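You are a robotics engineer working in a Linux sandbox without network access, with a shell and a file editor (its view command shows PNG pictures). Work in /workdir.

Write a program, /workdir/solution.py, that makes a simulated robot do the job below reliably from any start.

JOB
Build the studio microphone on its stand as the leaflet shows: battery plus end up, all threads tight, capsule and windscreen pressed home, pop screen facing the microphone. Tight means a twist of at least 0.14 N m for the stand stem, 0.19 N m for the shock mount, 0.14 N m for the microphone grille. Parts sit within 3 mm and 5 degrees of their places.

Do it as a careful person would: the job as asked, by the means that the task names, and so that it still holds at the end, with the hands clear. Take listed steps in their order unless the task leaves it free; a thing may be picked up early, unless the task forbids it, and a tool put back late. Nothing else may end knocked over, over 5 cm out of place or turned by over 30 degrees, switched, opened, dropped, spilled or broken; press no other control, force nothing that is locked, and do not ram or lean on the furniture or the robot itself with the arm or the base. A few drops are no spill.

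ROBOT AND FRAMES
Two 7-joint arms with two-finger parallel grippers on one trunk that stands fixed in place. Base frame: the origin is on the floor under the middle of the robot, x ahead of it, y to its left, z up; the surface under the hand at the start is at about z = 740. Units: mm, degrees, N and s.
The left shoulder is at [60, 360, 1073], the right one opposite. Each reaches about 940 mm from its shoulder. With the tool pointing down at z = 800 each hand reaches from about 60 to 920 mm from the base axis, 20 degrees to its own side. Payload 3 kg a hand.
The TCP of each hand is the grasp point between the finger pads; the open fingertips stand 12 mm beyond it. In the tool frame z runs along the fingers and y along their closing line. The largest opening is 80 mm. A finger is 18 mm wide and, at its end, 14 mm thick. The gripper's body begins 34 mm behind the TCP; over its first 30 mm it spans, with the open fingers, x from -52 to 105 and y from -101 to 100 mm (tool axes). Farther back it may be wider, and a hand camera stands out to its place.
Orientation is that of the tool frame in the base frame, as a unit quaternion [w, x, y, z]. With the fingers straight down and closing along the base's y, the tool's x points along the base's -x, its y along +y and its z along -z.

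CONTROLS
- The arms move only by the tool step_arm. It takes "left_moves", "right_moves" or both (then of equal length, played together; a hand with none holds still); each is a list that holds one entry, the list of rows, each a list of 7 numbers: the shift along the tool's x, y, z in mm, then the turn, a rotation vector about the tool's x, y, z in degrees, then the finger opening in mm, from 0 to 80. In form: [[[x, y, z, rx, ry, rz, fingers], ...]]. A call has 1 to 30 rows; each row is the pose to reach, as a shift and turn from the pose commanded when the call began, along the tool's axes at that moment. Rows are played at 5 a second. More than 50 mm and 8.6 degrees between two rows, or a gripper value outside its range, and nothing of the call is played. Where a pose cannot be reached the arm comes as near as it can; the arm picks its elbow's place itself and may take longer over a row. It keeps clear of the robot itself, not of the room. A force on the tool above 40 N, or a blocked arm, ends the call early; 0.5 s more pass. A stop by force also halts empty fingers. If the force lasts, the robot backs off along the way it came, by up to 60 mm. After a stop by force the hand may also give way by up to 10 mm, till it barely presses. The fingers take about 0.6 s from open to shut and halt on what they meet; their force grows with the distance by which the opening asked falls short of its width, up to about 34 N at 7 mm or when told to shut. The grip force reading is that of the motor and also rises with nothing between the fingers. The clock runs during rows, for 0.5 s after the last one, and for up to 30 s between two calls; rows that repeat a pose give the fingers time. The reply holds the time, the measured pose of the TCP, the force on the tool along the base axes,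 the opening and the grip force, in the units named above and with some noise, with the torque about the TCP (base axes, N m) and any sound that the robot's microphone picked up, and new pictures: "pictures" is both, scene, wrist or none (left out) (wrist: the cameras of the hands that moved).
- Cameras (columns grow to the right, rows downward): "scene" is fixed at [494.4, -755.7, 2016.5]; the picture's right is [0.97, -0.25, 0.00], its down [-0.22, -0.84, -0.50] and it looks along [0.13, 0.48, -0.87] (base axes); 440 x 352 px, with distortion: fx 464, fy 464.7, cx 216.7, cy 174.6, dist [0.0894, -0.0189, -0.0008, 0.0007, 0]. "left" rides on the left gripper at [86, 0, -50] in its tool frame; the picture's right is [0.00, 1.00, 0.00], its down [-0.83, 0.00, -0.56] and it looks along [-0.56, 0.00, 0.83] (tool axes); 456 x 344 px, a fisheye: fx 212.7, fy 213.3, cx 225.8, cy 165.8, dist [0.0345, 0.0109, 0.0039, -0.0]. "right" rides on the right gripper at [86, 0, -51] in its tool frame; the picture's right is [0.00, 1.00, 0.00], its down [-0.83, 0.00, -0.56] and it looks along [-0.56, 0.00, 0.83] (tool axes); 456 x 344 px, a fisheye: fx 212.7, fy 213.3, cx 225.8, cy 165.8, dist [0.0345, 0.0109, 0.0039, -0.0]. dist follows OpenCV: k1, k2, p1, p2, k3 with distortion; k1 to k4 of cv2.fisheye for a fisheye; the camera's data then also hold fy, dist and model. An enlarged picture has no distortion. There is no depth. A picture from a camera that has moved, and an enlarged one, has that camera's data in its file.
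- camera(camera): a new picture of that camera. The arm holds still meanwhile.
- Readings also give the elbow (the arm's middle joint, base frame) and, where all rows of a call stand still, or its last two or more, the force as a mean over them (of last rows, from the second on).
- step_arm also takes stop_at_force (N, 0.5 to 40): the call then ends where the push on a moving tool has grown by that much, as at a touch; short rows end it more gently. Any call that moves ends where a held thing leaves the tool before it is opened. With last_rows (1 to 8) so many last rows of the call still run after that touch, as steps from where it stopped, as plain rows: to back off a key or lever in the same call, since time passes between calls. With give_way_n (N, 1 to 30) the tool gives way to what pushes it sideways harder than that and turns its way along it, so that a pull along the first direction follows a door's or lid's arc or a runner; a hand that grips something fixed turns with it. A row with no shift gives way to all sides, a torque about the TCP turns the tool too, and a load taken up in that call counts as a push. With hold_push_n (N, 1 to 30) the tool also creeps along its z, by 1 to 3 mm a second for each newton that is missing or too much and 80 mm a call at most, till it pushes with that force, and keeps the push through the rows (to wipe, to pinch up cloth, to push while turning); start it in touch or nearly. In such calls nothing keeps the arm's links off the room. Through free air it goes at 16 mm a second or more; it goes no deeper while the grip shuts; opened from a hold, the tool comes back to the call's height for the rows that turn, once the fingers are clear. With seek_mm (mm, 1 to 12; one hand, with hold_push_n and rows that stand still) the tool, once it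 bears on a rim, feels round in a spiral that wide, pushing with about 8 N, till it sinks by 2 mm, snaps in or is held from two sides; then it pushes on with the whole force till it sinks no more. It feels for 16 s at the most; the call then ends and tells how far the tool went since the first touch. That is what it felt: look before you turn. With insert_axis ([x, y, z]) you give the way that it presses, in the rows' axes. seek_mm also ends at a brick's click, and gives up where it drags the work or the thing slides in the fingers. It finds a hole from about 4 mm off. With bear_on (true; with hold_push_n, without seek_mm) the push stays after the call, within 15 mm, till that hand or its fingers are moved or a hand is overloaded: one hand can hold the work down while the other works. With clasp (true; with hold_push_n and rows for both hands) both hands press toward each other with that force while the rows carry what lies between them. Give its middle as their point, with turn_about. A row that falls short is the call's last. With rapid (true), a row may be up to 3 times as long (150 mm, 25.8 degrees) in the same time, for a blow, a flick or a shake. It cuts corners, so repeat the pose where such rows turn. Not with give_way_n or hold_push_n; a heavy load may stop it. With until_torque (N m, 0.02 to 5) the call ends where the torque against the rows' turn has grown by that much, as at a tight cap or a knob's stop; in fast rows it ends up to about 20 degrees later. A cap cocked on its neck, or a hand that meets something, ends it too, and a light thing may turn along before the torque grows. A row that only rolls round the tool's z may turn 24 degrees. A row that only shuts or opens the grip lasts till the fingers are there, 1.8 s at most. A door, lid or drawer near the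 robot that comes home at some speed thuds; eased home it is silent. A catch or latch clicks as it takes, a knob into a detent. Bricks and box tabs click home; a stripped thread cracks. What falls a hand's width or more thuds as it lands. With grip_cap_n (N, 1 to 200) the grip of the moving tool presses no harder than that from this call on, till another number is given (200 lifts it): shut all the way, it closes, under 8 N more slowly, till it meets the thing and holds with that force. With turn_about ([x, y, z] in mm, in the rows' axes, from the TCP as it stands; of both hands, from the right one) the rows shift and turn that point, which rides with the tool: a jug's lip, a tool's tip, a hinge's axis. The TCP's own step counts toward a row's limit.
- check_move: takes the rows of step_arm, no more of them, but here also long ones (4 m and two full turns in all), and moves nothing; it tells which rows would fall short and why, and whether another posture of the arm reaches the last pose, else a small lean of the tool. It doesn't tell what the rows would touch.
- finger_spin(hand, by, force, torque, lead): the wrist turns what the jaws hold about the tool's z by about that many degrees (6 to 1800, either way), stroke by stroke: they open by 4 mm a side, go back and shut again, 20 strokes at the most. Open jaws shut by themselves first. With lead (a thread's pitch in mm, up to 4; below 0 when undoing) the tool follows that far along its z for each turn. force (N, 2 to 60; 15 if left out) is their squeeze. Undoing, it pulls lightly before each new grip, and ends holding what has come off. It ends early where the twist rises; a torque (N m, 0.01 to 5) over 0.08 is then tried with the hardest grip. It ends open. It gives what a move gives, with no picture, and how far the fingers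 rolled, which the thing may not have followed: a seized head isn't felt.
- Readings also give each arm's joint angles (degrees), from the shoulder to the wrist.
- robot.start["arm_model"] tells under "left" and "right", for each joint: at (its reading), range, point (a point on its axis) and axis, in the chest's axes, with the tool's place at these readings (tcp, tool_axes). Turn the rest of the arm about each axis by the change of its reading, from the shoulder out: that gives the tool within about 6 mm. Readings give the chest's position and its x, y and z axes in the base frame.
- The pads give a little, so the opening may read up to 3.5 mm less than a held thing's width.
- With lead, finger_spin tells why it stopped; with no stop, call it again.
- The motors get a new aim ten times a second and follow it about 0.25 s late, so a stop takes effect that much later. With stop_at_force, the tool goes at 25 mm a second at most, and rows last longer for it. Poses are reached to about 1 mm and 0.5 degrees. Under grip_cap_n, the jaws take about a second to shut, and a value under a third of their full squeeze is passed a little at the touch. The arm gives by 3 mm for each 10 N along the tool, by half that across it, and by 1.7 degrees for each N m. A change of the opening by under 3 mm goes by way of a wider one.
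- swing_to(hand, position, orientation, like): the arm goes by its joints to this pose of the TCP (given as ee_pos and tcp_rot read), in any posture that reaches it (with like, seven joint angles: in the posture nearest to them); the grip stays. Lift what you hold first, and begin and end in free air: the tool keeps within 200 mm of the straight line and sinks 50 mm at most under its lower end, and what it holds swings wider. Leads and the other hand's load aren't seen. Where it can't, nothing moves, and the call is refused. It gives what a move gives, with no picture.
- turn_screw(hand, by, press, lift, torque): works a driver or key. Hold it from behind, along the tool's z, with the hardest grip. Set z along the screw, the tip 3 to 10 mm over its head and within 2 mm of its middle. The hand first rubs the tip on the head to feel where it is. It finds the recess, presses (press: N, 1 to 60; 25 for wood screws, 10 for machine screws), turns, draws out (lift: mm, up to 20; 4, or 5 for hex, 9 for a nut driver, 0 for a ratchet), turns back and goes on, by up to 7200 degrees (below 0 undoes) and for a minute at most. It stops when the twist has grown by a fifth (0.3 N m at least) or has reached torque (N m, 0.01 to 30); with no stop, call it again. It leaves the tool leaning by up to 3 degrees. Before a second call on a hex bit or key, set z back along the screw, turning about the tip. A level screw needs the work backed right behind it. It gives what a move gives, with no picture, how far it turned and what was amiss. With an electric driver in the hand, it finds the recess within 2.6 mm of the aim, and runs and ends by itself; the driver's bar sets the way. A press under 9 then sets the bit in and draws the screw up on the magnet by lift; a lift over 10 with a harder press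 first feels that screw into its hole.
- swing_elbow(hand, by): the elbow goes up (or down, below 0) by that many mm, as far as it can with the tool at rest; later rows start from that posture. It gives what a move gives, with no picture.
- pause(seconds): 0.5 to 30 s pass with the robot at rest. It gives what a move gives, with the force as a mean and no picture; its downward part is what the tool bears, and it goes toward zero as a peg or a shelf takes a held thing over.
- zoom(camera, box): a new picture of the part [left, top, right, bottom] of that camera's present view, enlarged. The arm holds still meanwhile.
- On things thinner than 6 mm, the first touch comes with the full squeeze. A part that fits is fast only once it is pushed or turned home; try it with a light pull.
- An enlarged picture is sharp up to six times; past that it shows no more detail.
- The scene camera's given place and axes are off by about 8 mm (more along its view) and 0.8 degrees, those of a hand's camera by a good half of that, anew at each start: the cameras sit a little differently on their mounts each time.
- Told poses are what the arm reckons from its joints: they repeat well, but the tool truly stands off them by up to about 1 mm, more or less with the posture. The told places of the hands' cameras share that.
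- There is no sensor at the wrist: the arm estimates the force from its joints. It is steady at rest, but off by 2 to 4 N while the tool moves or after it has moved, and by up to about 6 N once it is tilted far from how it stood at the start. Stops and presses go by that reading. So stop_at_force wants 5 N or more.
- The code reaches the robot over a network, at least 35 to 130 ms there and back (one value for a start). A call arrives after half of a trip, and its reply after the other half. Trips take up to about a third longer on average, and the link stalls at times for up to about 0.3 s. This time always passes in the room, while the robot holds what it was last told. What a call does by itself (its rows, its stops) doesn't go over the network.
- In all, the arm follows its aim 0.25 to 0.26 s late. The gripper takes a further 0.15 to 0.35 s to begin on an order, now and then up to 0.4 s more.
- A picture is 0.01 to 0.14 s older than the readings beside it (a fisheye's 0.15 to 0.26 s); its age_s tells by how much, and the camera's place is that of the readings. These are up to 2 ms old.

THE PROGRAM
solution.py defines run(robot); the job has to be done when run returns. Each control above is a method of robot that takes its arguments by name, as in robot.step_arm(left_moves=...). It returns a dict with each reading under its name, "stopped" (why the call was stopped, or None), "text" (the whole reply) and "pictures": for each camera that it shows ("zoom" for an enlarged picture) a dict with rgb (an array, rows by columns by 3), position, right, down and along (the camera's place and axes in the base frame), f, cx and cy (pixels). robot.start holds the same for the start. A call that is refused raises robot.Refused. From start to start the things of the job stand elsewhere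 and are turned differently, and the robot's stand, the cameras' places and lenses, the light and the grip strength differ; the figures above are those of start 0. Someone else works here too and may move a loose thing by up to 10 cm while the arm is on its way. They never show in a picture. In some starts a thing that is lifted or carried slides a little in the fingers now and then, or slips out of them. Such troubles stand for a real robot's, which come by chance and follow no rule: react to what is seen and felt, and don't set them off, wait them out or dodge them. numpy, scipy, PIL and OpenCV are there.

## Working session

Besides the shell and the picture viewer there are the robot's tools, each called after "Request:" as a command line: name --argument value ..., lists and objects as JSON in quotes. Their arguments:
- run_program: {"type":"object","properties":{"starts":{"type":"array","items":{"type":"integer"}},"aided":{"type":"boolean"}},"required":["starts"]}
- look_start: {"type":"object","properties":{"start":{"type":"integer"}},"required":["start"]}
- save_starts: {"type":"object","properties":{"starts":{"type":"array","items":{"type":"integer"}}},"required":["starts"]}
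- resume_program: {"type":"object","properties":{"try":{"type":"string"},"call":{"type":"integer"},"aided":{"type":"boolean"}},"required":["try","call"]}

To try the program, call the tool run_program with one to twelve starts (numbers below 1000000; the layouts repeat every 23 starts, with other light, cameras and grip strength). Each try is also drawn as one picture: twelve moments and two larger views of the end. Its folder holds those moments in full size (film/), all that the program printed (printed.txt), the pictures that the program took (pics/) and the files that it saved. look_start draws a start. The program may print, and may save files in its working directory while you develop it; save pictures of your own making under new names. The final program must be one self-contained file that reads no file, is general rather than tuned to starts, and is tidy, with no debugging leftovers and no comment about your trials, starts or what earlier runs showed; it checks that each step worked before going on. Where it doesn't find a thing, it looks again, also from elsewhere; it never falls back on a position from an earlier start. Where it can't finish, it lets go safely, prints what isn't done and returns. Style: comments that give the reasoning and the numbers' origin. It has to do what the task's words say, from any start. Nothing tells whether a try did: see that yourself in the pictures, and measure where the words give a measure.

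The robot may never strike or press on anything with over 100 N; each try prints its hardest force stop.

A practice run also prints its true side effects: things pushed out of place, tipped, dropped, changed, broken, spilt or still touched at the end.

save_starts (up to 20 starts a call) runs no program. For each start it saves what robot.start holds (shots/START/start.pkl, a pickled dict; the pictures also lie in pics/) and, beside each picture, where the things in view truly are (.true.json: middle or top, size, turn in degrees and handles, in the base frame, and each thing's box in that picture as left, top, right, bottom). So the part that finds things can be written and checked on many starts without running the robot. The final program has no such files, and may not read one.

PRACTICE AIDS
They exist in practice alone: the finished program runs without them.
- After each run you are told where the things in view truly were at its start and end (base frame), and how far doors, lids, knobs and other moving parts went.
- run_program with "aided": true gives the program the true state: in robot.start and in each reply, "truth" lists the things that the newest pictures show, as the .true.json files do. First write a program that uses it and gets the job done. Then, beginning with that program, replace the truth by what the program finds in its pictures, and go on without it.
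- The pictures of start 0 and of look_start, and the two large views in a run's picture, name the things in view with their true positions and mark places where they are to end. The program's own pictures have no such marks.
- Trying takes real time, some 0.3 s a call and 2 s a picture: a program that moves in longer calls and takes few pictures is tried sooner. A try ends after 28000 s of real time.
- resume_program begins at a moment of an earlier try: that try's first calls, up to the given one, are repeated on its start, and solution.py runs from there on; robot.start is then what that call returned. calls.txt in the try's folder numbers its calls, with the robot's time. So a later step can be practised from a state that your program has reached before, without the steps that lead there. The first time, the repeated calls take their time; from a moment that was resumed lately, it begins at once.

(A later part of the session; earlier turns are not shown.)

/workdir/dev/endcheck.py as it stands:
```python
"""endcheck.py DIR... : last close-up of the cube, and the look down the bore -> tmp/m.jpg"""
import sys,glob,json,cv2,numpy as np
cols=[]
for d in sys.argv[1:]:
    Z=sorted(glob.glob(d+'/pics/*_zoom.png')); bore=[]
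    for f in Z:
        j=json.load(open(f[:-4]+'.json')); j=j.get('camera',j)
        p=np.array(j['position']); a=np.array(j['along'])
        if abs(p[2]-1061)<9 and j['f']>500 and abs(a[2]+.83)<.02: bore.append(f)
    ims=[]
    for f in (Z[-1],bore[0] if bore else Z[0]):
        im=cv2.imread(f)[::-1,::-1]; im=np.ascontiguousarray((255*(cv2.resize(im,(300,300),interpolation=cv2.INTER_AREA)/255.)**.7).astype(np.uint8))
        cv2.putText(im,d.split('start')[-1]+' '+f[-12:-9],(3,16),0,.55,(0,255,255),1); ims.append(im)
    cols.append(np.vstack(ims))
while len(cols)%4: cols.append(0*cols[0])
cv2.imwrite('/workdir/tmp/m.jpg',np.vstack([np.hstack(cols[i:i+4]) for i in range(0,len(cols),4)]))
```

Request:
run_program --starts '[138,139,140,141,142,143,144,145]'

```text
start 138: the program ran to its end; ended at 1128 s after 519 calls; force stops 0; side effects: none; picture: runs/045_start138/film.png
truly, at the start (base frame, mm): microphone body middle [726.0, -404.0, 797.0], turned 158.0 degrees; name cube middle [825.0, 64.0, 755.0], turned 27.0 degrees; green battery middle [581.0, -192.0, 765.0], turned -91.0 degrees; orange channel ring middle [739.0, 210.0, 744.0], turned -90.0 degrees; square post middle [874.0, -335.0, 819.0], turned -86.0 degrees; pop screen middle [848.0, -394.0, 824.0], turned -86.0 degrees; stand stem middle [697.0, 80.0, 765.0], turned 105.0 degrees; shock mount middle [603.0, -82.0, 765.0], turned -4.0 degrees; microphone capsule middle [673.0, -252.0, 756.0], turned -100.0 degrees; microphone grille middle [732.0, 15.0, 765.0], turned -170.0 degrees; red windscreen middle [624.0, 158.0, 767.0], turned 42.0 degrees; microphone stand base middle [740.0, -125.0, 760.0], turned -90.0 degrees; clear tube middle [780.0, -625.0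, 815.0], turned -90.0 degrees; brass collar middle [680.0, -665.0, 749.0], turned -90.0 degrees
truly, at the end (base frame, mm): microphone body middle [739.0, -100.0, 875.0], turned -102.0 degrees; name cube middle [739.0, -100.0, 865.0], turned 89.0 degrees; green battery middle [739.0, -100.0, 898.0], turned -70.0 degrees; orange channel ring middle [739.0, -101.0, 920.0], turned 150.0 degrees; square post middle [740.0, -175.0, 826.0], turned 0.0 degrees; pop screen middle [740.0, -176.0, 931.0], turned -90.0 degrees; stand stem middle [739.0, -100.0, 786.0], turned 65.0 degrees; shock mount middle [739.0, -100.0, 825.0], turned -46.0 degrees; microphone capsule middle [739.0, -100.0, 941.0], turned -70.0 degrees; microphone grille middle [739.0, -100.0, 950.0], turned -164.0 degrees; red windscreen middle [739.0, -100.0, 965.0], turned 27.0 degrees
in place: stem
setback: the shock mount slipped out of the fingers
in place: shock mount
in place: body
in place: name cube
in place: battery
in place: ring
in place: capsule
in place: grille
in place: windscreen
in place: post
in place: pop screen

start 139: the program ran to its end; ended at 987 s after 504 calls; force stops 0; side effects: none; picture: runs/045_start139/film.png
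truly, at the start (base frame, mm): microphone body middle [867.0, 72.0, 797.0], turned -33.0 degrees; name cube middle [880.0, 370.0, 755.0], turned 74.0 degrees; green battery middle [767.0, -252.0, 774.0], turned -89.0 degrees; orange channel ring middle [776.0, 243.0, 744.0], turned 127.0 degrees; square post middle [832.0, -264.0, 819.0], turned -79.0 degrees; pop screen middle [814.0, -327.0, 824.0], turned -79.0 degrees; stand stem middle [572.0, -138.0, 765.0], turned 109.0 degrees; shock mount middle [604.0, -29.0, 765.0], turned 140.0 degrees; microphone capsule middle [806.0, -232.0, 765.0], turned -157.0 degrees; microphone grille middle [691.0, 292.0, 765.0], turned 63.0 degrees; red windscreen middle [584.0, 224.0, 767.0], turned 115.0 degrees; microphone stand base middle [740.0, 25.0, 760.0], turned -90.0 degrees; microphone leaflet middle [1030.0, 96.0, 873.0], turned -85.0 degrees
truly, at the end (base frame, mm): microphone body middle [739.0, 50.0, 875.0], turned -61.0 degrees; name cube middle [740.0, 50.0, 865.0], turned 89.0 degrees; green battery middle [740.0, 50.0, 898.0], turned -36.0 degrees; orange channel ring middle [739.0, 50.0, 920.0], turned 68.0 degrees; square post middle [740.0, -25.0, 826.0], turned 0.0 degrees; pop screen middle [740.0, -25.0, 931.0], turned -90.0 degrees; stand stem middle [740.0, 50.0, 786.0], turned 128.0 degrees; shock mount middle [740.0, 50.0, 825.0], turned 134.0 degrees; microphone capsule middle [739.0, 50.0, 941.0], turned 175.0 degrees; microphone grille middle [739.0, 50.0, 950.0], turned 20.0 degrees; red windscreen middle [739.0, 50.0, 965.0], turned 89.0 degrees; brass collar middle [680.0, -515.0, 749.0], turned -90.0 degrees; top bush middle [680.0, -615.0, 748.0], turned -90.0 degrees
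in place: stem
in place: shock mount
in place: body
in place: name cube
in place: battery
in place: ring
in place: capsule
in place: grille
in place: windscreen
in place: post
in place: pop screen

start 140: the program ran to its end; ended at 940 s after 479 calls; force stops 0; side effects: none; picture: runs/045_start140/film.png
truly, at the start (base frame, mm): microphone body middle [627.0, -19.0, 797.0], turned -18.0 degrees; name cube middle [851.0, 287.0, 755.0], turned -27.0 degrees; green battery middle [833.0, -99.0, 765.0], turned -99.0 degrees; orange channel ring middle [773.0, 397.0, 744.0], turned 44.0 degrees; square post middle [772.0, -239.0, 819.0], turned -58.0 degrees; pop screen middle [777.0, -304.0, 824.0], turned -58.0 degrees; stand stem middle [779.0, 182.0, 765.0], turned 60.0 degrees; shock mount middle [670.0, 212.0, 765.0], turned -148.0 degrees; microphone capsule middle [605.0, -71.0, 756.0], turned -103.0 degrees; microphone grille middle [667.0, 349.0, 765.0], turned -48.0 degrees; red windscreen middle [577.0, 400.0, 767.0], turned -71.0 degrees; microphone parts stand middle [737.0, -253.0, 764.0], turned -58.0 degrees; microphone stand base middle [740.0, 25.0, 760.0], turned -90.0 degrees
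truly, at the end (base frame, mm): microphone body middle [740.0, 50.0, 875.0], turned -25.0 degrees; name cube middle [740.0, 49.0, 865.0], turned -1.0 degrees; green battery middle [740.0, 50.0, 898.0], turned -82.0 degrees; orange channel ring middle [740.0, 50.0, 920.0], turned -61.0 degrees; square post middle [740.0, -25.0, 826.0], turned 0.0 degrees; pop screen middle [741.0, -25.0, 931.0], turned -91.0 degrees; stand stem middle [740.0, 50.0, 786.0], turned 40.0 degrees; shock mount middle [740.0, 50.0, 825.0], turned -174.0 degrees; microphone grille middle [740.0, 50.0, 950.0], turned -91.0 degrees; red windscreen middle [740.0, 50.0, 965.0], turned -171.0 degrees; brass collar middle [680.0, -515.0, 749.0], turned -90.0 degrees; top bush middle [680.0, -615.0, 748.0], turned -90.0 degrees
in place: stem
in place: shock mount
in place: body
in place: name cube
in place: battery
in place: ring
in place: capsule
in place: grille
in place: windscreen
in place: post
in place: pop screen

start 141: the program ran to its end; ended at 1022 s after 514 calls; force stops 0; side effects: none; picture: runs/045_start141/film.png
truly, at the start (base frame, mm): microphone body middle [642.0, -184.0, 797.0], turned -54.0 degrees; name cube middle [677.0, 486.0, 755.0], turned -125.0 degrees; green battery middle [773.0, -95.0, 765.0], turned 138.0 degrees; orange channel ring middle [713.0, 297.0, 744.0], turned 57.0 degrees; square post middle [863.0, -236.0, 819.0], turned -84.0 degrees; pop screen middle [840.0, -297.0, 824.0], turned -84.0 degrees; stand stem middle [705.0, 203.0, 765.0], turned 135.0 degrees; shock mount middle [639.0, -8.0, 765.0], turned -41.0 degrees; microphone capsule middle [821.0, -96.0, 756.0], turned -172.0 degrees; microphone grille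 middle [911.0, 131.0, 765.0], turned -137.0 degrees; red windscreen middle [789.0, 417.0, 767.0], turned -143.0 degrees; microphone stand base middle [790.0, 75.0, 760.0], turned -90.0 degrees; microphone parts stand middle [825.0, -234.0, 764.0], turned -84.0 degrees; brass collar middle [730.0, -465.0, 749.0], turned -90.0 degrees; clear tube middle [830.0, -425.0, 815.0], turned -90.0 degrees
truly, at the end (base frame, mm): microphone body middle [789.0, 100.0, 875.0], turned -74.0 degrees; name cube middle [789.0, 101.0, 865.0], turned -179.0 degrees; green battery middle [789.0, 100.0, 898.0], turned 115.0 degrees; orange channel ring middle [789.0, 101.0, 920.0], turned -14.0 degrees; square post middle [790.0, 26.0, 826.0], turned 0.0 degrees; pop screen middle [790.0, 26.0, 931.0], turned -90.0 degrees; stand stem middle [789.0, 101.0, 786.0], turned 91.0 degrees; shock mount middle [789.0, 101.0, 825.0], turned -45.0 degrees; microphone capsule middle [789.0, 100.0, 941.0], turned -177.0 degrees; microphone grille middle [789.0, 100.0, 950.0], turned -52.0 degrees; red windscreen middle [789.0, 100.0, 965.0], turned 173.0 degrees
in place: stem
in place: shock mount
in place: body
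in place: name cube
in place: battery
in place: ring
in place: capsule
setback: the grille is not where it was
in place: grille
in place: windscreen
in place: post
in place: pop screen

start 142: the program ran to its end; ended at 951 s after 471 calls; force stops 0; side effects: none; picture: runs/045_start142/film.png
truly, at the start (base frame, mm): microphone body middle [853.0, -37.0, 797.0], turned -61.0 degrees; name cube middle [735.0, 361.0, 755.0], turned 131.0 degrees; green battery middle [803.0, -251.0, 765.0], turned 161.0 degrees; orange channel ring middle [597.0, 276.0, 744.0], turned -91.0 degrees; square post middle [710.0, -217.0, 819.0], turned -74.0 degrees; pop screen middle [697.0, -281.0, 824.0], turned -74.0 degrees; stand stem middle [604.0, -66.0, 765.0], turned -107.0 degrees; shock mount middle [833.0, 227.0, 765.0], turned 117.0 degrees; microphone capsule middle [659.0, -198.0, 765.0], turned -166.0 degrees; microphone grille middle [746.0, 461.0, 765.0], turned -12.0 degrees; red windscreen middle [605.0, 65.0, 767.0], turned -136.0 degrees; microphone stand base middle [740.0, 75.0, 760.0], turned -90.0 degrees; clear tube middle [780.0, -425.0, 815.0], turned -90.0 degrees; brass collar middle [680.0, -465.0, 749.0], turned -90.0 degrees; microphone parts stand middle [672.0, -222.0, 764.0], turned -74.0 degrees; striped drum middle [785.0, -515.0, 799.0], turned -90.0 degrees
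truly, at the end (base frame, mm): microphone body middle [739.0, 101.0, 875.0], turned -54.0 degrees; name cube middle [739.0, 101.0, 865.0], turned 90.0 degrees; green battery middle [740.0, 101.0, 898.0], turned 54.0 degrees; orange channel ring middle [739.0, 101.0, 920.0], turned -134.0 degrees; square post middle [740.0, 25.0, 826.0], turned 0.0 degrees; pop screen middle [740.0, 25.0, 931.0], turned -90.0 degrees; stand stem middle [740.0, 101.0, 786.0], turned -108.0 degrees; shock mount middle [740.0, 101.0, 825.0], turned 87.0 degrees; microphone capsule middle [739.0, 101.0, 941.0], turned -125.0 degrees; microphone grille middle [739.0, 101.0, 950.0], turned -136.0 degrees; red windscreen middle [739.0, 101.0, 965.0], turned -152.0 degrees; top bush middle [680.0, -565.0, 748.0], turned -90.0 degrees; brass collar middle [680.0, -465.0, 749.0], turned -90.0 degrees
in place: stem
in place: shock mount
in place: body
in place: name cube
in place: battery
in place: ring
in place: capsule
in place: grille
in place: windscreen
in place: post
in place: pop screen

start 143: the program ran to its end; ended at 1016 s after 504 calls; force stops 0; side effects: none; picture: runs/045_start143/film.png
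truly, at the start (base frame, mm): microphone body middle [810.0, -303.0, 806.0], turned -73.0 degrees; name cube middle [747.0, 323.0, 755.0], turned -76.0 degrees; green battery middle [591.0, -198.0, 765.0], turned 44.0 degrees; orange channel ring middle [856.0, 292.0, 744.0], turned 72.0 degrees; square post middle [849.0, -338.0, 819.0], turned -90.0 degrees; pop screen middle [819.0, -396.0, 824.0], turned -90.0 degrees; stand stem middle [773.0, 139.0, 765.0], turned 132.0 degrees; shock mount middle [699.0, 159.0, 765.0], turned -169.0 degrees; microphone capsule middle [670.0, -386.0, 756.0], turned 170.0 degrees; microphone grille middle [602.0, 337.0, 765.0], turned 2.0 degrees; red windscreen middle [845.0, 163.0, 767.0], turned -100.0 degrees; clear tube middle [780.0, -525.0, 815.0], turned -90.0 degrees; brass collar middle [680.0, -565.0, 749.0], turned -90.0 degrees; microphone parts stand middle [811.0, -331.0, 764.0], turned -90.0 degrees; microphone stand base middle [740.0, -25.0, 760.0], turned -90.0 degrees
truly, at the end (base frame, mm): microphone body middle [739.0, 0.0, 875.0], turned 42.0 degrees; name cube middle [739.0, 0.0, 865.0], turned -90.0 degrees; green battery middle [739.0, 0.0, 898.0], turned 40.0 degrees; orange channel ring middle [740.0, 0.0, 920.0], turned 56.0 degrees; square post middle [740.0, -76.0, 826.0], turned 0.0 degrees; pop screen middle [740.0, -75.0, 931.0], turned -90.0 degrees; stand stem middle [740.0, 0.0, 786.0], turned 106.0 degrees; shock mount middle [740.0, 0.0, 825.0], turned 170.0 degrees; microphone capsule middle [739.0, 0.0, 941.0], turned -110.0 degrees; microphone grille middle [739.0, 0.0, 950.0], turned -103.0 degrees; red windscreen middle [739.0, 0.0, 965.0], turned -125.0 degrees; brass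 collar middle [680.0, -565.0, 749.0], turned -90.0 degrees
in place: stem
in place: shock mount
in place: body
setback: the name cube is not where it was
in place: name cube
in place: battery
in place: ring
in place: capsule
in place: grille
in place: windscreen
in place: post
in place: pop screen

start 144: the program ran to its end; ended at 997 s after 496 calls; force stops 0; side effects: none; picture: runs/045_start144/film.png
truly, at the start (base frame, mm): microphone body middle [611.0, -44.0, 797.0], turned -98.0 degrees; name cube middle [624.0, 155.0, 755.0], turned 93.0 degrees; green battery middle [838.0, -94.0, 765.0], turned -31.0 degrees; orange channel ring middle [753.0, 226.0, 744.0], turned -20.0 degrees; square post middle [782.0, -239.0, 819.0], turned -59.0 degrees; pop screen middle [787.0, -304.0, 824.0], turned -59.0 degrees; stand stem middle [613.0, 251.0, 765.0], turned 109.0 degrees; shock mount middle [630.0, 364.0, 765.0], turned -168.0 degrees; microphone capsule middle [628.0, 11.0, 756.0], turned -54.0 degrees; microphone grille middle [737.0, 293.0, 765.0], turned -104.0 degrees; red windscreen middle [827.0, 258.0, 767.0], turned 94.0 degrees; microphone parts stand middle [747.0, -253.0, 764.0], turned -59.0 degrees; microphone stand base middle [740.0, -25.0, 760.0], turned -90.0 degrees
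truly, at the end (base frame, mm): microphone body middle [739.0, 0.0, 875.0], turned -97.0 degrees; name cube middle [739.0, 0.0, 865.0], turned 89.0 degrees; green battery middle [740.0, 0.0, 898.0], turned 4.0 degrees; orange channel ring middle [739.0, -1.0, 920.0], turned -133.0 degrees; square post middle [739.0, -75.0, 826.0], turned 0.0 degrees; pop screen middle [740.0, -75.0, 931.0], turned -90.0 degrees; stand stem middle [739.0, 0.0, 786.0], turned 79.0 degrees; shock mount middle [739.0, 0.0, 825.0], turned 92.0 degrees; microphone capsule middle [739.0, 0.0, 941.0], turned -73.0 degrees; microphone grille middle [739.0, 0.0, 950.0], turned -148.0 degrees; red windscreen middle [739.0, 0.0, 965.0], turned 61.0 degrees; brass collar middle [680.0, -565.0, 749.0], turned -90.0 degrees
in place: stem
in place: shock mount
in place: body
in place: name cube
in place: battery
in place: ring
in place: capsule
in place: grille
setback: the windscreen is not where it was
in place: windscreen
in place: post
in place: pop screen

start 145: the program ran to its end; ended at 958 s after 485 calls; force stops 0; side effects: none; picture: runs/045_start145/film.png
truly, at the start (base frame, mm): microphone body middle [711.0, -73.0, 797.0], turned -142.0 degrees; name cube middle [749.0, 411.0, 755.0], turned 29.0 degrees; green battery middle [582.0, -15.0, 765.0], turned 17.0 degrees; orange channel ring middle [565.0, 379.0, 744.0], turned 20.0 degrees; square post middle [744.0, -215.0, 819.0], turned -83.0 degrees; pop screen middle [721.0, -276.0, 824.0], turned -83.0 degrees; stand stem middle [569.0, 144.0, 765.0], turned -116.0 degrees; shock mount middle [593.0, 79.0, 765.0], turned -177.0 degrees; microphone capsule middle [875.0, -3.0, 756.0],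 turned 52.0 degrees; microphone grille middle [726.0, 269.0, 765.0], turned -131.0 degrees; red windscreen middle [596.0, 263.0, 767.0], turned -70.0 degrees; microphone parts stand middle [706.0, -214.0, 764.0], turned -83.0 degrees; clear tube middle [780.0, -425.0, 815.0], turned -90.0 degrees; brass collar middle [680.0, -465.0, 749.0], turned -90.0 degrees; microphone stand base middle [740.0, 75.0, 760.0], turned -90.0 degrees; striped drum middle [785.0, -515.0, 799.0], turned -90.0 degrees
truly, at the end (base frame, mm): microphone body middle [740.0, 99.0, 875.0], turned -159.0 degrees; name cube middle [740.0, 99.0, 865.0], turned 0.0 degrees; green battery middle [741.0, 100.0, 898.0], turned -1.0 degrees; orange channel ring middle [740.0, 99.0, 920.0], turned -12.0 degrees; square post middle [740.0, 24.0, 826.0], turned 0.0 degrees; pop screen middle [740.0, 24.0, 931.0], turned -91.0 degrees; stand stem middle [740.0, 100.0, 786.0], turned -115.0 degrees; shock mount middle [740.0, 100.0, 825.0], turned 173.0 degrees; microphone capsule middle [740.0, 100.0, 941.0], turned 143.0 degrees; microphone grille middle [740.0, 100.0, 950.0], turned -176.0 degrees; red windscreen middle [740.0, 100.0, 965.0], turned -95.0 degrees; top bush middle [680.0, -565.0, 748.0], turned -90.0 degrees; brass collar middle [680.0, -465.0, 749.0], turned -90.0 degrees
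in place: stem
in place: shock mount
in place: body
in place: name cube
in place: battery
in place: ring
in place: capsule
in place: grille
in place: windscreen
in place: post
in place: pop screen
```

```bash
cd /workdir; python3 dev/endcheck.py runs/045_start*; cp tmp/m.jpg tmp/m1.jpg; Z=($(ls runs/045_start140/pics/*_zoom.png)); n=${#Z[@]}; echo $n; python3 - <<'E'
import glob,cv2,numpy as np
Z=sorted(glob.glob('/workdir/runs/045_start140/pics/*_zoom.png'))[-54:-30]
ims=[]
for f in Z:
    im=np.ascontiguousarray((255*(cv2.resize(cv2.imread(f)[::-1,::-1],(200,200),interpolation=cv2.INTER_AREA)/255.)**.7).astype(np.uint8)); cv2.putText(im,f[-12:-9],(3,16),0,.5,(0,255,255),1); ims.append(im)
cv2.imwrite('/workdir/tmp/m2.jpg',np.vstack([np.hstack(ims[i:i+6]) for i in range(0,24,6)]))
E
```

```text
131
```

View /workdir/tmp/m1.jpg

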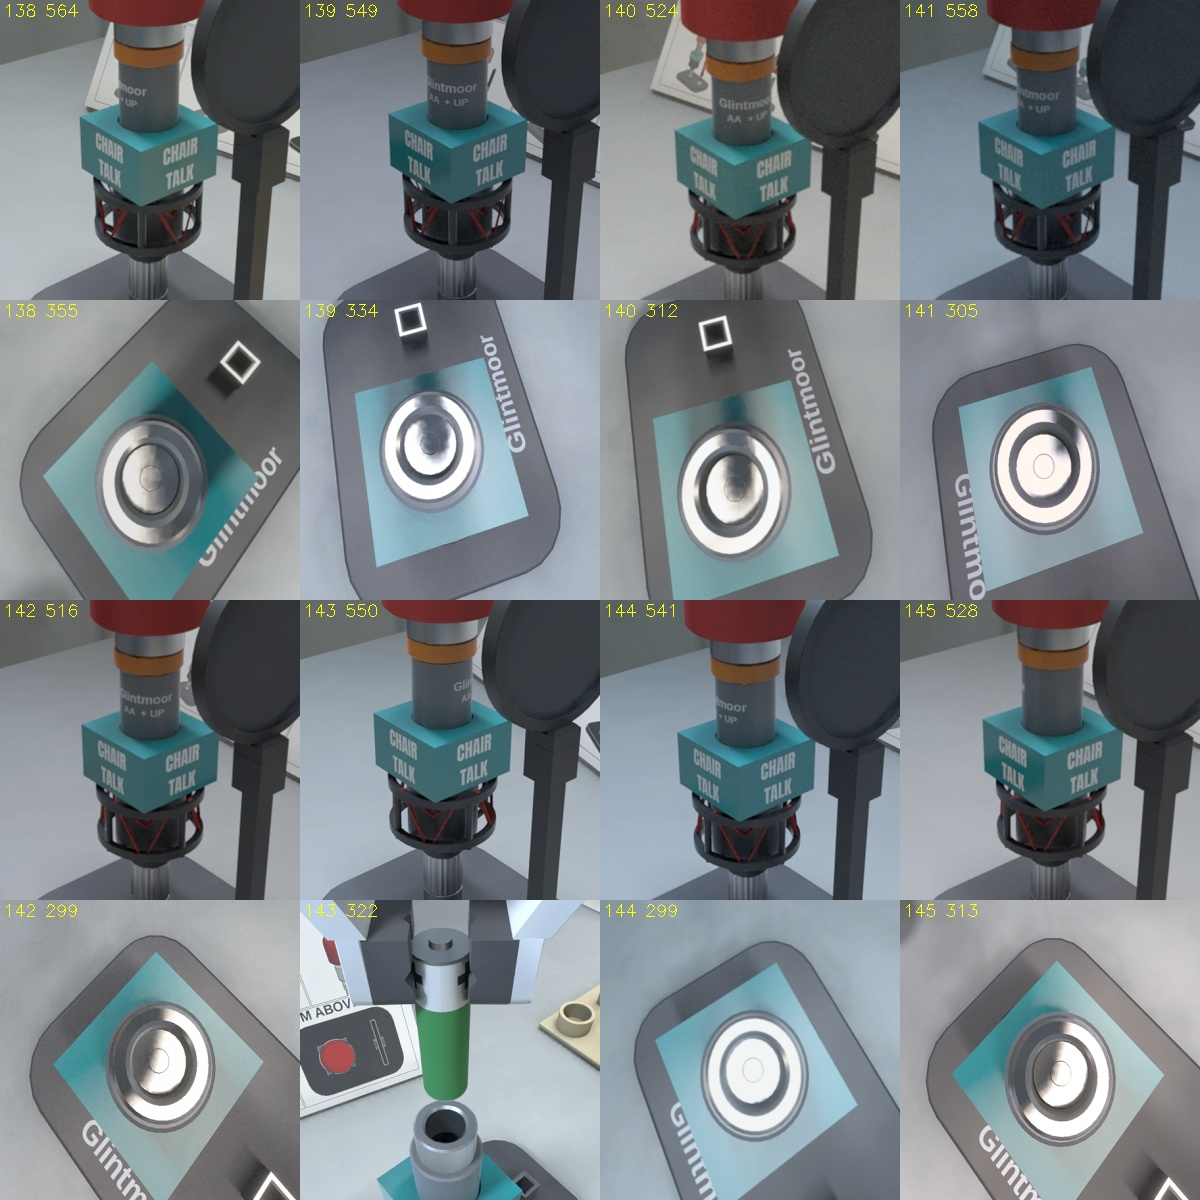

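View /workdir/tmp/m2.jpg

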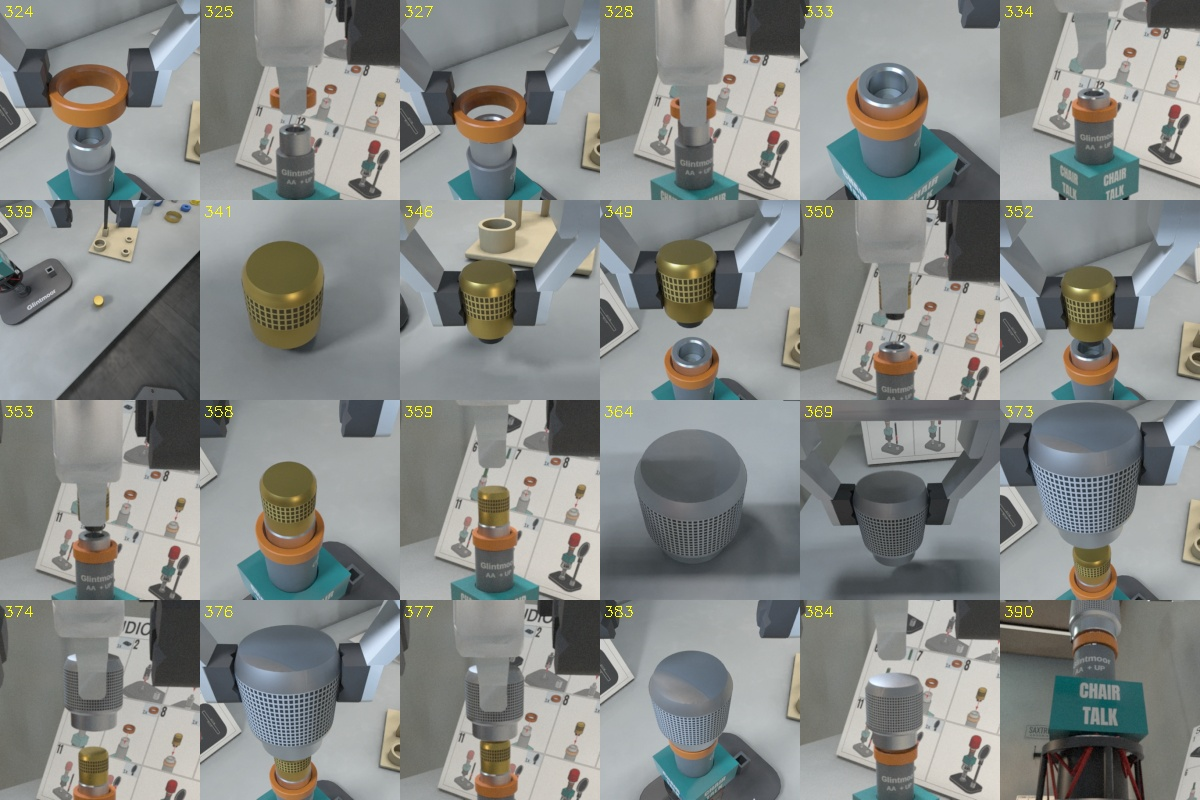

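Request:
run_program --starts '[146,147,148,149,150,151,152,153]'

```text
start 146: the program ran to its end; ended at 1021 s after 499 calls; force stops 0; side effects: none; picture: runs/046_start146/film.png
truly, at the start (base frame, mm): microphone body middle [630.0, -181.0, 797.0], turned -86.0 degrees; name cube middle [634.0, 277.0, 755.0], turned 56.0 degrees; green battery middle [564.0, -418.0, 765.0], turned 126.0 degrees; orange channel ring middle [680.0, 180.0, 744.0], turned -26.0 degrees; square post middle [810.0, -314.0, 819.0], turned -80.0 degrees; pop screen middle [790.0, -376.0, 824.0], turned -80.0 degrees; stand stem middle [728.0, 307.0, 765.0], turned 35.0 degrees; shock mount middle [640.0, 370.0, 765.0], turned -86.0 degrees; microphone capsule middle [841.0, -29.0, 756.0], turned -63.0 degrees; microphone grille middle [813.0, 278.0, 765.0], turned 159.0 degrees; red windscreen middle [605.0, -42.0, 767.0], turned 68.0 degrees; clear tube middle [780.0, -525.0, 815.0], turned -90.0 degrees; brass collar middle [680.0, -565.0, 749.0], turned -90.0 degrees; microphone parts stand middle [772.0, -314.0, 764.0], turned -80.0 degrees; microphone stand base middle [740.0, -25.0, 760.0], turned -90.0 degrees; striped drum middle [785.0, -615.0, 799.0], turned -90.0 degrees
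truly, at the end (base frame, mm): microphone body middle [740.0, 0.0, 875.0], turned -80.0 degrees; name cube middle [740.0, -1.0, 865.0], turned 90.0 degrees; green battery middle [739.0, 0.0, 898.0], turned -149.0 degrees; orange channel ring middle [740.0, 0.0, 920.0], turned -51.0 degrees; square post middle [740.0, -75.0, 826.0], turned 0.0 degrees; pop screen middle [740.0, -75.0, 931.0], turned -90.0 degrees; stand stem middle [739.0, 0.0, 786.0], turned 1.0 degrees; shock mount middle [739.0, 0.0, 825.0], turned 162.0 degrees; microphone capsule middle [740.0, 0.0, 941.0], turned 153.0 degrees; microphone grille middle [740.0, 0.0, 950.0], turned 132.0 degrees; red windscreen middle [740.0, 0.0, 965.0], turned 78.0 degrees; brass collar middle [680.0, -565.0, 749.0], turned -90.0 degrees
in place: stem
in place: shock mount
in place: body
in place: name cube
in place: battery
in place: ring
in place: capsule
in place: grille
in place: windscreen
in place: post
in place: pop screen

start 147: the program ran to its end; ended at 986 s after 471 calls; force stops 0; side effects: none; picture: runs/046_start147/film.png
truly, at the start (base frame, mm): microphone body middle [653.0, -293.0, 797.0], turned -71.0 degrees; name cube middle [833.0, 374.0, 755.0], turned 169.0 degrees; green battery middle [902.0, -280.0, 765.0], turned -49.0 degrees; orange channel ring middle [756.0, 165.0, 744.0], turned 31.0 degrees; square post middle [833.0, -179.0, 819.0], turned -98.0 degrees; pop screen middle [795.0, -232.0, 824.0], turned -98.0 degrees; stand stem middle [573.0, -118.0, 765.0], turned 177.0 degrees; shock mount middle [614.0, 107.0, 765.0], turned -52.0 degrees; microphone capsule middle [638.0, -375.0, 756.0], turned 27.0 degrees; microphone grille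 middle [631.0, 376.0, 765.0], turned 16.0 degrees; red windscreen middle [711.0, 330.0, 767.0], turned -73.0 degrees; clear tube middle [780.0, -475.0, 815.0], turned -90.0 degrees; brass collar middle [680.0, -515.0, 749.0], turned -90.0 degrees; microphone stand base middle [740.0, 25.0, 760.0], turned -90.0 degrees; microphone parts stand middle [796.0, -168.0, 764.0], turned -98.0 degrees; striped drum middle [785.0, -565.0, 799.0], turned -90.0 degrees
truly, at the end (base frame, mm): microphone body middle [740.0, 50.0, 875.0], turned -41.0 degrees; name cube middle [740.0, 50.0, 865.0], turned 180.0 degrees; green battery middle [739.0, 51.0, 898.0], turned -3.0 degrees; orange channel ring middle [739.0, 50.0, 920.0], turned 46.0 degrees; square post middle [740.0, -25.0, 826.0], turned 0.0 degrees; pop screen middle [740.0, -25.0, 931.0], turned -90.0 degrees; stand stem middle [740.0, 50.0, 786.0], turned -178.0 degrees; shock mount middle [740.0, 50.0, 825.0], turned -68.0 degrees; microphone capsule middle [740.0, 50.0, 941.0], turned 116.0 degrees; microphone grille middle [740.0, 50.0, 950.0], turned -84.0 degrees; red windscreen middle [740.0, 50.0, 965.0], turned -114.0 degrees; brass collar middle [680.0, -515.0, 749.0], turned -90.0 degrees; top bush middle [680.0, -615.0, 748.0], turned -90.0 degrees
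in place: stem
in place: shock mount
in place: body
in place: name cube
in place: battery
in place: ring
in place: capsule
in place: grille
in place: windscreen
in place: post
in place: pop screen

start 148: the program ran to its end; ended at 1040 s after 488 calls; force stops 0; side effects: none; picture: runs/046_start148/film.png
truly, at the start (base frame, mm): microphone body middle [652.0, -377.0, 797.0], turned -166.0 degrees; name cube middle [830.0, 219.0, 755.0], turned -21.0 degrees; green battery middle [868.0, -218.0, 765.0], turned -4.0 degrees; orange channel ring middle [591.0, 241.0, 744.0], turned -85.0 degrees; square post middle [740.0, -196.0, 819.0], turned -90.0 degrees; pop screen middle [710.0, -254.0, 824.0], turned -90.0 degrees; stand stem middle [768.0, 361.0, 765.0], turned -116.0 degrees; shock mount middle [672.0, 369.0, 765.0], turned -133.0 degrees; microphone capsule middle [605.0, -27.0, 756.0], turned -114.0 degrees; microphone grille middle [652.0, 271.0, 765.0], turned -18.0 degrees; red windscreen middle [609.0, 72.0, 767.0], turned -106.0 degrees; microphone stand base middle [740.0, 75.0, 760.0], turned -90.0 degrees; top bush middle [680.0, -565.0, 748.0], turned -90.0 degrees
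truly, at the end (base frame, mm): microphone body middle [739.0, 100.0, 875.0], turned -56.0 degrees; name cube middle [739.0, 100.0, 865.0], turned 0.0 degrees; green battery middle [739.0, 100.0, 898.0], turned 2.0 degrees; orange channel ring middle [738.0, 100.0, 920.0], turned -119.0 degrees; square post middle [740.0, 25.0, 826.0], turned 0.0 degrees; pop screen middle [740.0, 25.0, 931.0], turned -90.0 degrees; stand stem middle [739.0, 100.0, 786.0], turned -155.0 degrees; shock mount middle [739.0, 100.0, 825.0], turned 118.0 degrees; microphone capsule middle [739.0, 100.0, 941.0], turned -103.0 degrees; microphone grille middle [739.0, 100.0, 950.0], turned -44.0 degrees; red windscreen middle [739.0, 100.0, 965.0], turned -120.0 degrees; top bush middle [680.0, -565.0, 748.0], turned -90.0 degrees; brass collar middle [680.0, -465.0, 749.0], turned -90.0 degrees
in place: stem
in place: shock mount
in place: body
in place: name cube
in place: battery
in place: ring
in place: capsule
in place: grille
in place: windscreen
in place: post
in place: pop screen

start 149: the program ran to its end; ended at 1067 s after 509 calls; force stops 0; side effects: none; picture: runs/046_start149/film.png
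truly, at the start (base frame, mm): microphone body middle [919.0, -127.0, 797.0], turned 50.0 degrees; name cube middle [815.0, 278.0, 755.0], turned -38.0 degrees; green battery middle [606.0, 65.0, 765.0], turned -147.0 degrees; orange channel ring middle [838.0, 432.0, 744.0], turned 177.0 degrees; square post middle [753.0, -275.0, 819.0], turned -91.0 degrees; pop screen middle [722.0, -332.0, 824.0], turned -91.0 degrees; stand stem middle [620.0, 212.0, 765.0], turned -107.0 degrees; shock mount middle [659.0, -47.0, 765.0], turned 28.0 degrees; microphone capsule middle [711.0, -119.0, 756.0], turned 61.0 degrees; microphone grille middle [897.0, 80.0, 765.0], turned 108.0 degrees; red windscreen middle [725.0, 189.0, 767.0], turned -75.0 degrees; microphone parts stand middle [715.0, -268.0, 764.0], turned -91.0 degrees; clear tube middle [830.0, -475.0, 815.0], turned -90.0 degrees; brass collar middle [730.0, -515.0, 749.0], turned -90.0 degrees; striped drum middle [835.0, -565.0, 799.0], turned -90.0 degrees
truly, at the end (base frame, mm): microphone body middle [790.0, 50.0, 875.0], turned 70.0 degrees; name cube middle [790.0, 50.0, 865.0], turned -1.0 degrees; green battery middle [790.0, 49.0, 898.0], turned -175.0 degrees; orange channel ring middle [790.0, 50.0, 920.0], turned 69.0 degrees; square post middle [789.0, -25.0, 826.0], turned 0.0 degrees; pop screen middle [790.0, -25.0, 931.0], turned -90.0 degrees; stand stem middle [789.0, 50.0, 786.0], turned -112.0 degrees; shock mount middle [789.0, 50.0, 825.0], turned 24.0 degrees; microphone capsule middle [790.0, 50.0, 941.0], turned 41.0 degrees; microphone grille middle [790.0, 50.0, 950.0], turned -109.0 degrees; red windscreen middle [790.0, 50.0, 965.0], turned -99.0 degrees
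in place: stem
in place: shock mount
in place: body
in place: name cube
in place: battery
setback: the ring is not where it was
in place: ring
in place: capsule
in place: grille
in place: windscreen
in place: post
in place: pop screen

start 150: the program ran to its end; ended at 978 s after 478 calls; force stops 0; side effects: none; picture: runs/046_start150/film.png
truly, at the start (base frame, mm): microphone body middle [882.0, -97.0, 797.0], turned -100.0 degrees; name cube middle [645.0, 85.0, 755.0], turned 75.0 degrees; green battery middle [773.0, -103.0, 765.0], turned 170.0 degrees; orange channel ring middle [654.0, 321.0, 744.0], turned -98.0 degrees; square post middle [741.0, -232.0, 819.0], turned -80.0 degrees; pop screen middle [721.0, -294.0, 824.0], turned -80.0 degrees; stand stem middle [845.0, 278.0, 765.0], turned 101.0 degrees; shock mount middle [801.0, 203.0, 765.0], turned -12.0 degrees; microphone capsule middle [678.0, -70.0, 756.0], turned 46.0 degrees; microphone grille middle [743.0, 367.0, 765.0], turned 22.0 degrees; red windscreen middle [718.0, 168.0, 767.0], turned 1.0 degrees; microphone parts stand middle [703.0, -232.0, 764.0], turned -80.0 degrees; microphone stand base middle [790.0, 25.0, 760.0], turned -90.0 degrees
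truly, at the end (base frame, mm): microphone body middle [791.0, 51.0, 875.0], turned -83.0 degrees; name cube middle [791.0, 50.0, 865.0], turned 89.0 degrees; green battery middle [790.0, 51.0, 898.0], turned -173.0 degrees; orange channel ring middle [790.0, 50.0, 920.0], turned -136.0 degrees; square post middle [791.0, -25.0, 826.0], turned -1.0 degrees; pop screen middle [791.0, -24.0, 931.0], turned -91.0 degrees; stand stem middle [791.0, 50.0, 786.0], turned 40.0 degrees; shock mount middle [791.0, 50.0, 825.0], turned -37.0 degrees; microphone capsule middle [791.0, 51.0, 941.0], turned 43.0 degrees; microphone grille middle [791.0, 51.0, 950.0], turned -93.0 degrees; red windscreen middle [791.0, 51.0, 965.0], turned -25.0 degrees
in place: stem
in place: shock mount
in place: body
in place: name cube
in place: battery
in place: ring
in place: capsule
in place: grille
in place: windscreen
in place: post
in place: pop screen

start 151: the program ran to its end; ended at 930 s after 477 calls; force stops 0; side effects: none; picture: runs/046_start151/film.png
truly, at the start (base frame, mm): microphone body middle [766.0, -112.0, 797.0], turned 112.0 degrees; name cube middle [868.0, 255.0, 755.0], turned -40.0 degrees; green battery middle [649.0, -99.0, 765.0], turned 173.0 degrees; orange channel ring middle [719.0, 381.0, 744.0], turned 17.0 degrees; square post middle [748.0, -255.0, 819.0], turned -103.0 degrees; pop screen middle [706.0, -305.0, 824.0], turned -103.0 degrees; stand stem middle [673.0, 135.0, 765.0], turned -148.0 degrees; shock mount middle [781.0, 219.0, 765.0], turned 169.0 degrees; microphone capsule middle [686.0, 64.0, 756.0], turned 55.0 degrees; microphone grille middle [658.0, 345.0, 765.0], turned 8.0 degrees; red windscreen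 middle [680.0, 250.0, 767.0], turned -38.0 degrees; microphone parts stand middle [712.0, -241.0, 764.0], turned -103.0 degrees; clear tube middle [830.0, -475.0, 815.0], turned -90.0 degrees; brass collar middle [730.0, -515.0, 749.0], turned -90.0 degrees; microphone stand base middle [790.0, 25.0, 760.0], turned -90.0 degrees; striped drum middle [835.0, -565.0, 799.0], turned -90.0 degrees
truly, at the end (base frame, mm): microphone body middle [789.0, 50.0, 875.0], turned 95.0 degrees; name cube middle [790.0, 50.0, 865.0], turned -90.0 degrees; green battery middle [789.0, 50.0, 898.0], turned 163.0 degrees; orange channel ring middle [789.0, 50.0, 920.0], turned -15.0 degrees; square post middle [790.0, -25.0, 826.0], turned 0.0 degrees; pop screen middle [789.0, -25.0, 931.0], turned -91.0 degrees; stand stem middle [790.0, 50.0, 786.0], turned -153.0 degrees; shock mount middle [790.0, 50.0, 825.0], turned 138.0 degrees; microphone capsule middle [789.0, 50.0, 941.0], turned 29.0 degrees; microphone grille middle [789.0, 50.0, 950.0], turned -104.0 degrees; red windscreen middle [789.0, 50.0, 965.0], turned -68.0 degrees
in place: stem
in place: shock mount
in place: body
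in place: name cube
in place: battery
in place: ring
in place: capsule
in place: grille
in place: windscreen
in place: post
in place: pop screen

start 152: the program ran to its end; ended at 934 s after 472 calls; force stops 0; side effects: none; picture: runs/046_start152/film.png
truly, at the start (base frame, mm): microphone body middle [902.0, -33.0, 797.0], turned -56.0 degrees; name cube middle [898.0, 238.0, 755.0], turned -117.0 degrees; green battery middle [673.0, -126.0, 765.0], turned 164.0 degrees; orange channel ring middle [692.0, 309.0, 744.0], turned 75.0 degrees; square post middle [805.0, -268.0, 819.0], turned -87.0 degrees; pop screen middle [778.0, -328.0, 824.0], turned -87.0 degrees; stand stem middle [746.0, 141.0, 765.0], turned -87.0 degrees; shock mount middle [805.0, 176.0, 765.0], turned -95.0 degrees; microphone capsule middle [637.0, -187.0, 756.0], turned 26.0 degrees; microphone grille middle [814.0, 433.0, 765.0], turned 145.0 degrees; red windscreen middle [672.0, 162.0, 767.0], turned -138.0 degrees; microphone parts stand middle [768.0, -264.0, 764.0], turned -87.0 degrees
truly, at the end (base frame, mm): microphone body middle [790.0, 50.0, 875.0], turned -44.0 degrees; name cube middle [790.0, 50.0, 865.0], turned -180.0 degrees; green battery middle [790.0, 50.0, 898.0], turned 150.0 degrees; orange channel ring middle [790.0, 50.0, 920.0], turned -4.0 degrees; square post middle [790.0, -25.0, 826.0], turned 0.0 degrees; pop screen middle [790.0, -25.0, 931.0], turned -90.0 degrees; stand stem middle [790.0, 50.0, 786.0], turned -112.0 degrees; shock mount middle [790.0, 50.0, 825.0], turned -120.0 degrees; microphone capsule middle [790.0, 50.0, 941.0], turned 17.0 degrees; microphone grille middle [790.0, 50.0, 950.0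], turned 22.0 degrees; red windscreen middle [790.0, 50.0, 965.0], turned -158.0 degrees
in place: stem
in place: shock mount
in place: body
in place: name cube
in place: battery
in place: ring
in place: capsule
in place: grille
in place: windscreen
in place: post
in place: pop screen

start 153: the program ran to its end; ended at 928 s after 464 calls; force stops 0; side effects: none; picture: runs/046_start153/film.png
truly, at the start (base frame, mm): microphone body middle [600.0, 15.0, 797.0], turned -91.0 degrees; name cube middle [614.0, 282.0, 755.0], turned 101.0 degrees; green battery middle [644.0, 50.0, 765.0], turned 83.0 degrees; orange channel ring middle [795.0, 556.0, 744.0], turned 86.0 degrees; square post middle [850.0, -39.0, 819.0], turned -85.0 degrees; pop screen middle [826.0, -100.0, 824.0], turned -85.0 degrees; stand stem middle [662.0, 341.0, 765.0], turned -177.0 degrees; shock mount middle [785.0, 348.0, 765.0], turned 114.0 degrees; microphone capsule middle [688.0, -189.0, 756.0], turned -161.0 degrees; microphone grille middle [647.0, 457.0, 765.0], turned 142.0 degrees; red windscreen middle [601.0, 163.0, 767.0], turned -137.0 degrees; clear tube middle [780.0, -325.0, 815.0], turned -90.0 degrees; brass collar middle [680.0, -365.0, 749.0], turned -90.0 degrees; microphone stand base middle [740.0, 175.0, 760.0], turned -90.0 degrees; striped drum middle [785.0, -415.0, 799.0], turned -90.0 degrees; top bush middle [680.0, -465.0, 748.0], turned -90.0 degrees
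truly, at the end (base frame, mm): microphone body middle [740.0, 200.0, 875.0], turned -109.0 degrees; name cube middle [740.0, 200.0, 865.0], turned 93.0 degrees; green battery middle [740.0, 200.0, 898.0], turned 65.0 degrees; orange channel ring middle [740.0, 199.0, 920.0], turned -37.0 degrees; square post middle [740.0, 125.0, 826.0], turned 0.0 degrees; pop screen middle [740.0, 125.0, 931.0], turned -90.0 degrees; stand stem middle [740.0, 200.0, 786.0], turned 87.0 degrees; shock mount middle [740.0, 200.0, 825.0], turned 54.0 degrees; microphone capsule middle [740.0, 200.0, 941.0], turned -144.0 degrees; microphone grille middle [740.0, 200.0, 950.0], turned 83.0 degrees; red windscreen middle [740.0, 200.0, 965.0], turned -158.0 degrees; top bush middle [680.0, -465.0, 748.0], turned -90.0 degrees
in place: stem
in place: shock mount
in place: body
in place: name cube
in place: battery
in place: ring
in place: capsule
in place: grille
in place: windscreen
in place: post
in place: pop screen
```

```bash
cd /workdir; python3 dev/endcheck.py runs/046_start*
```

```text
(no output)
```

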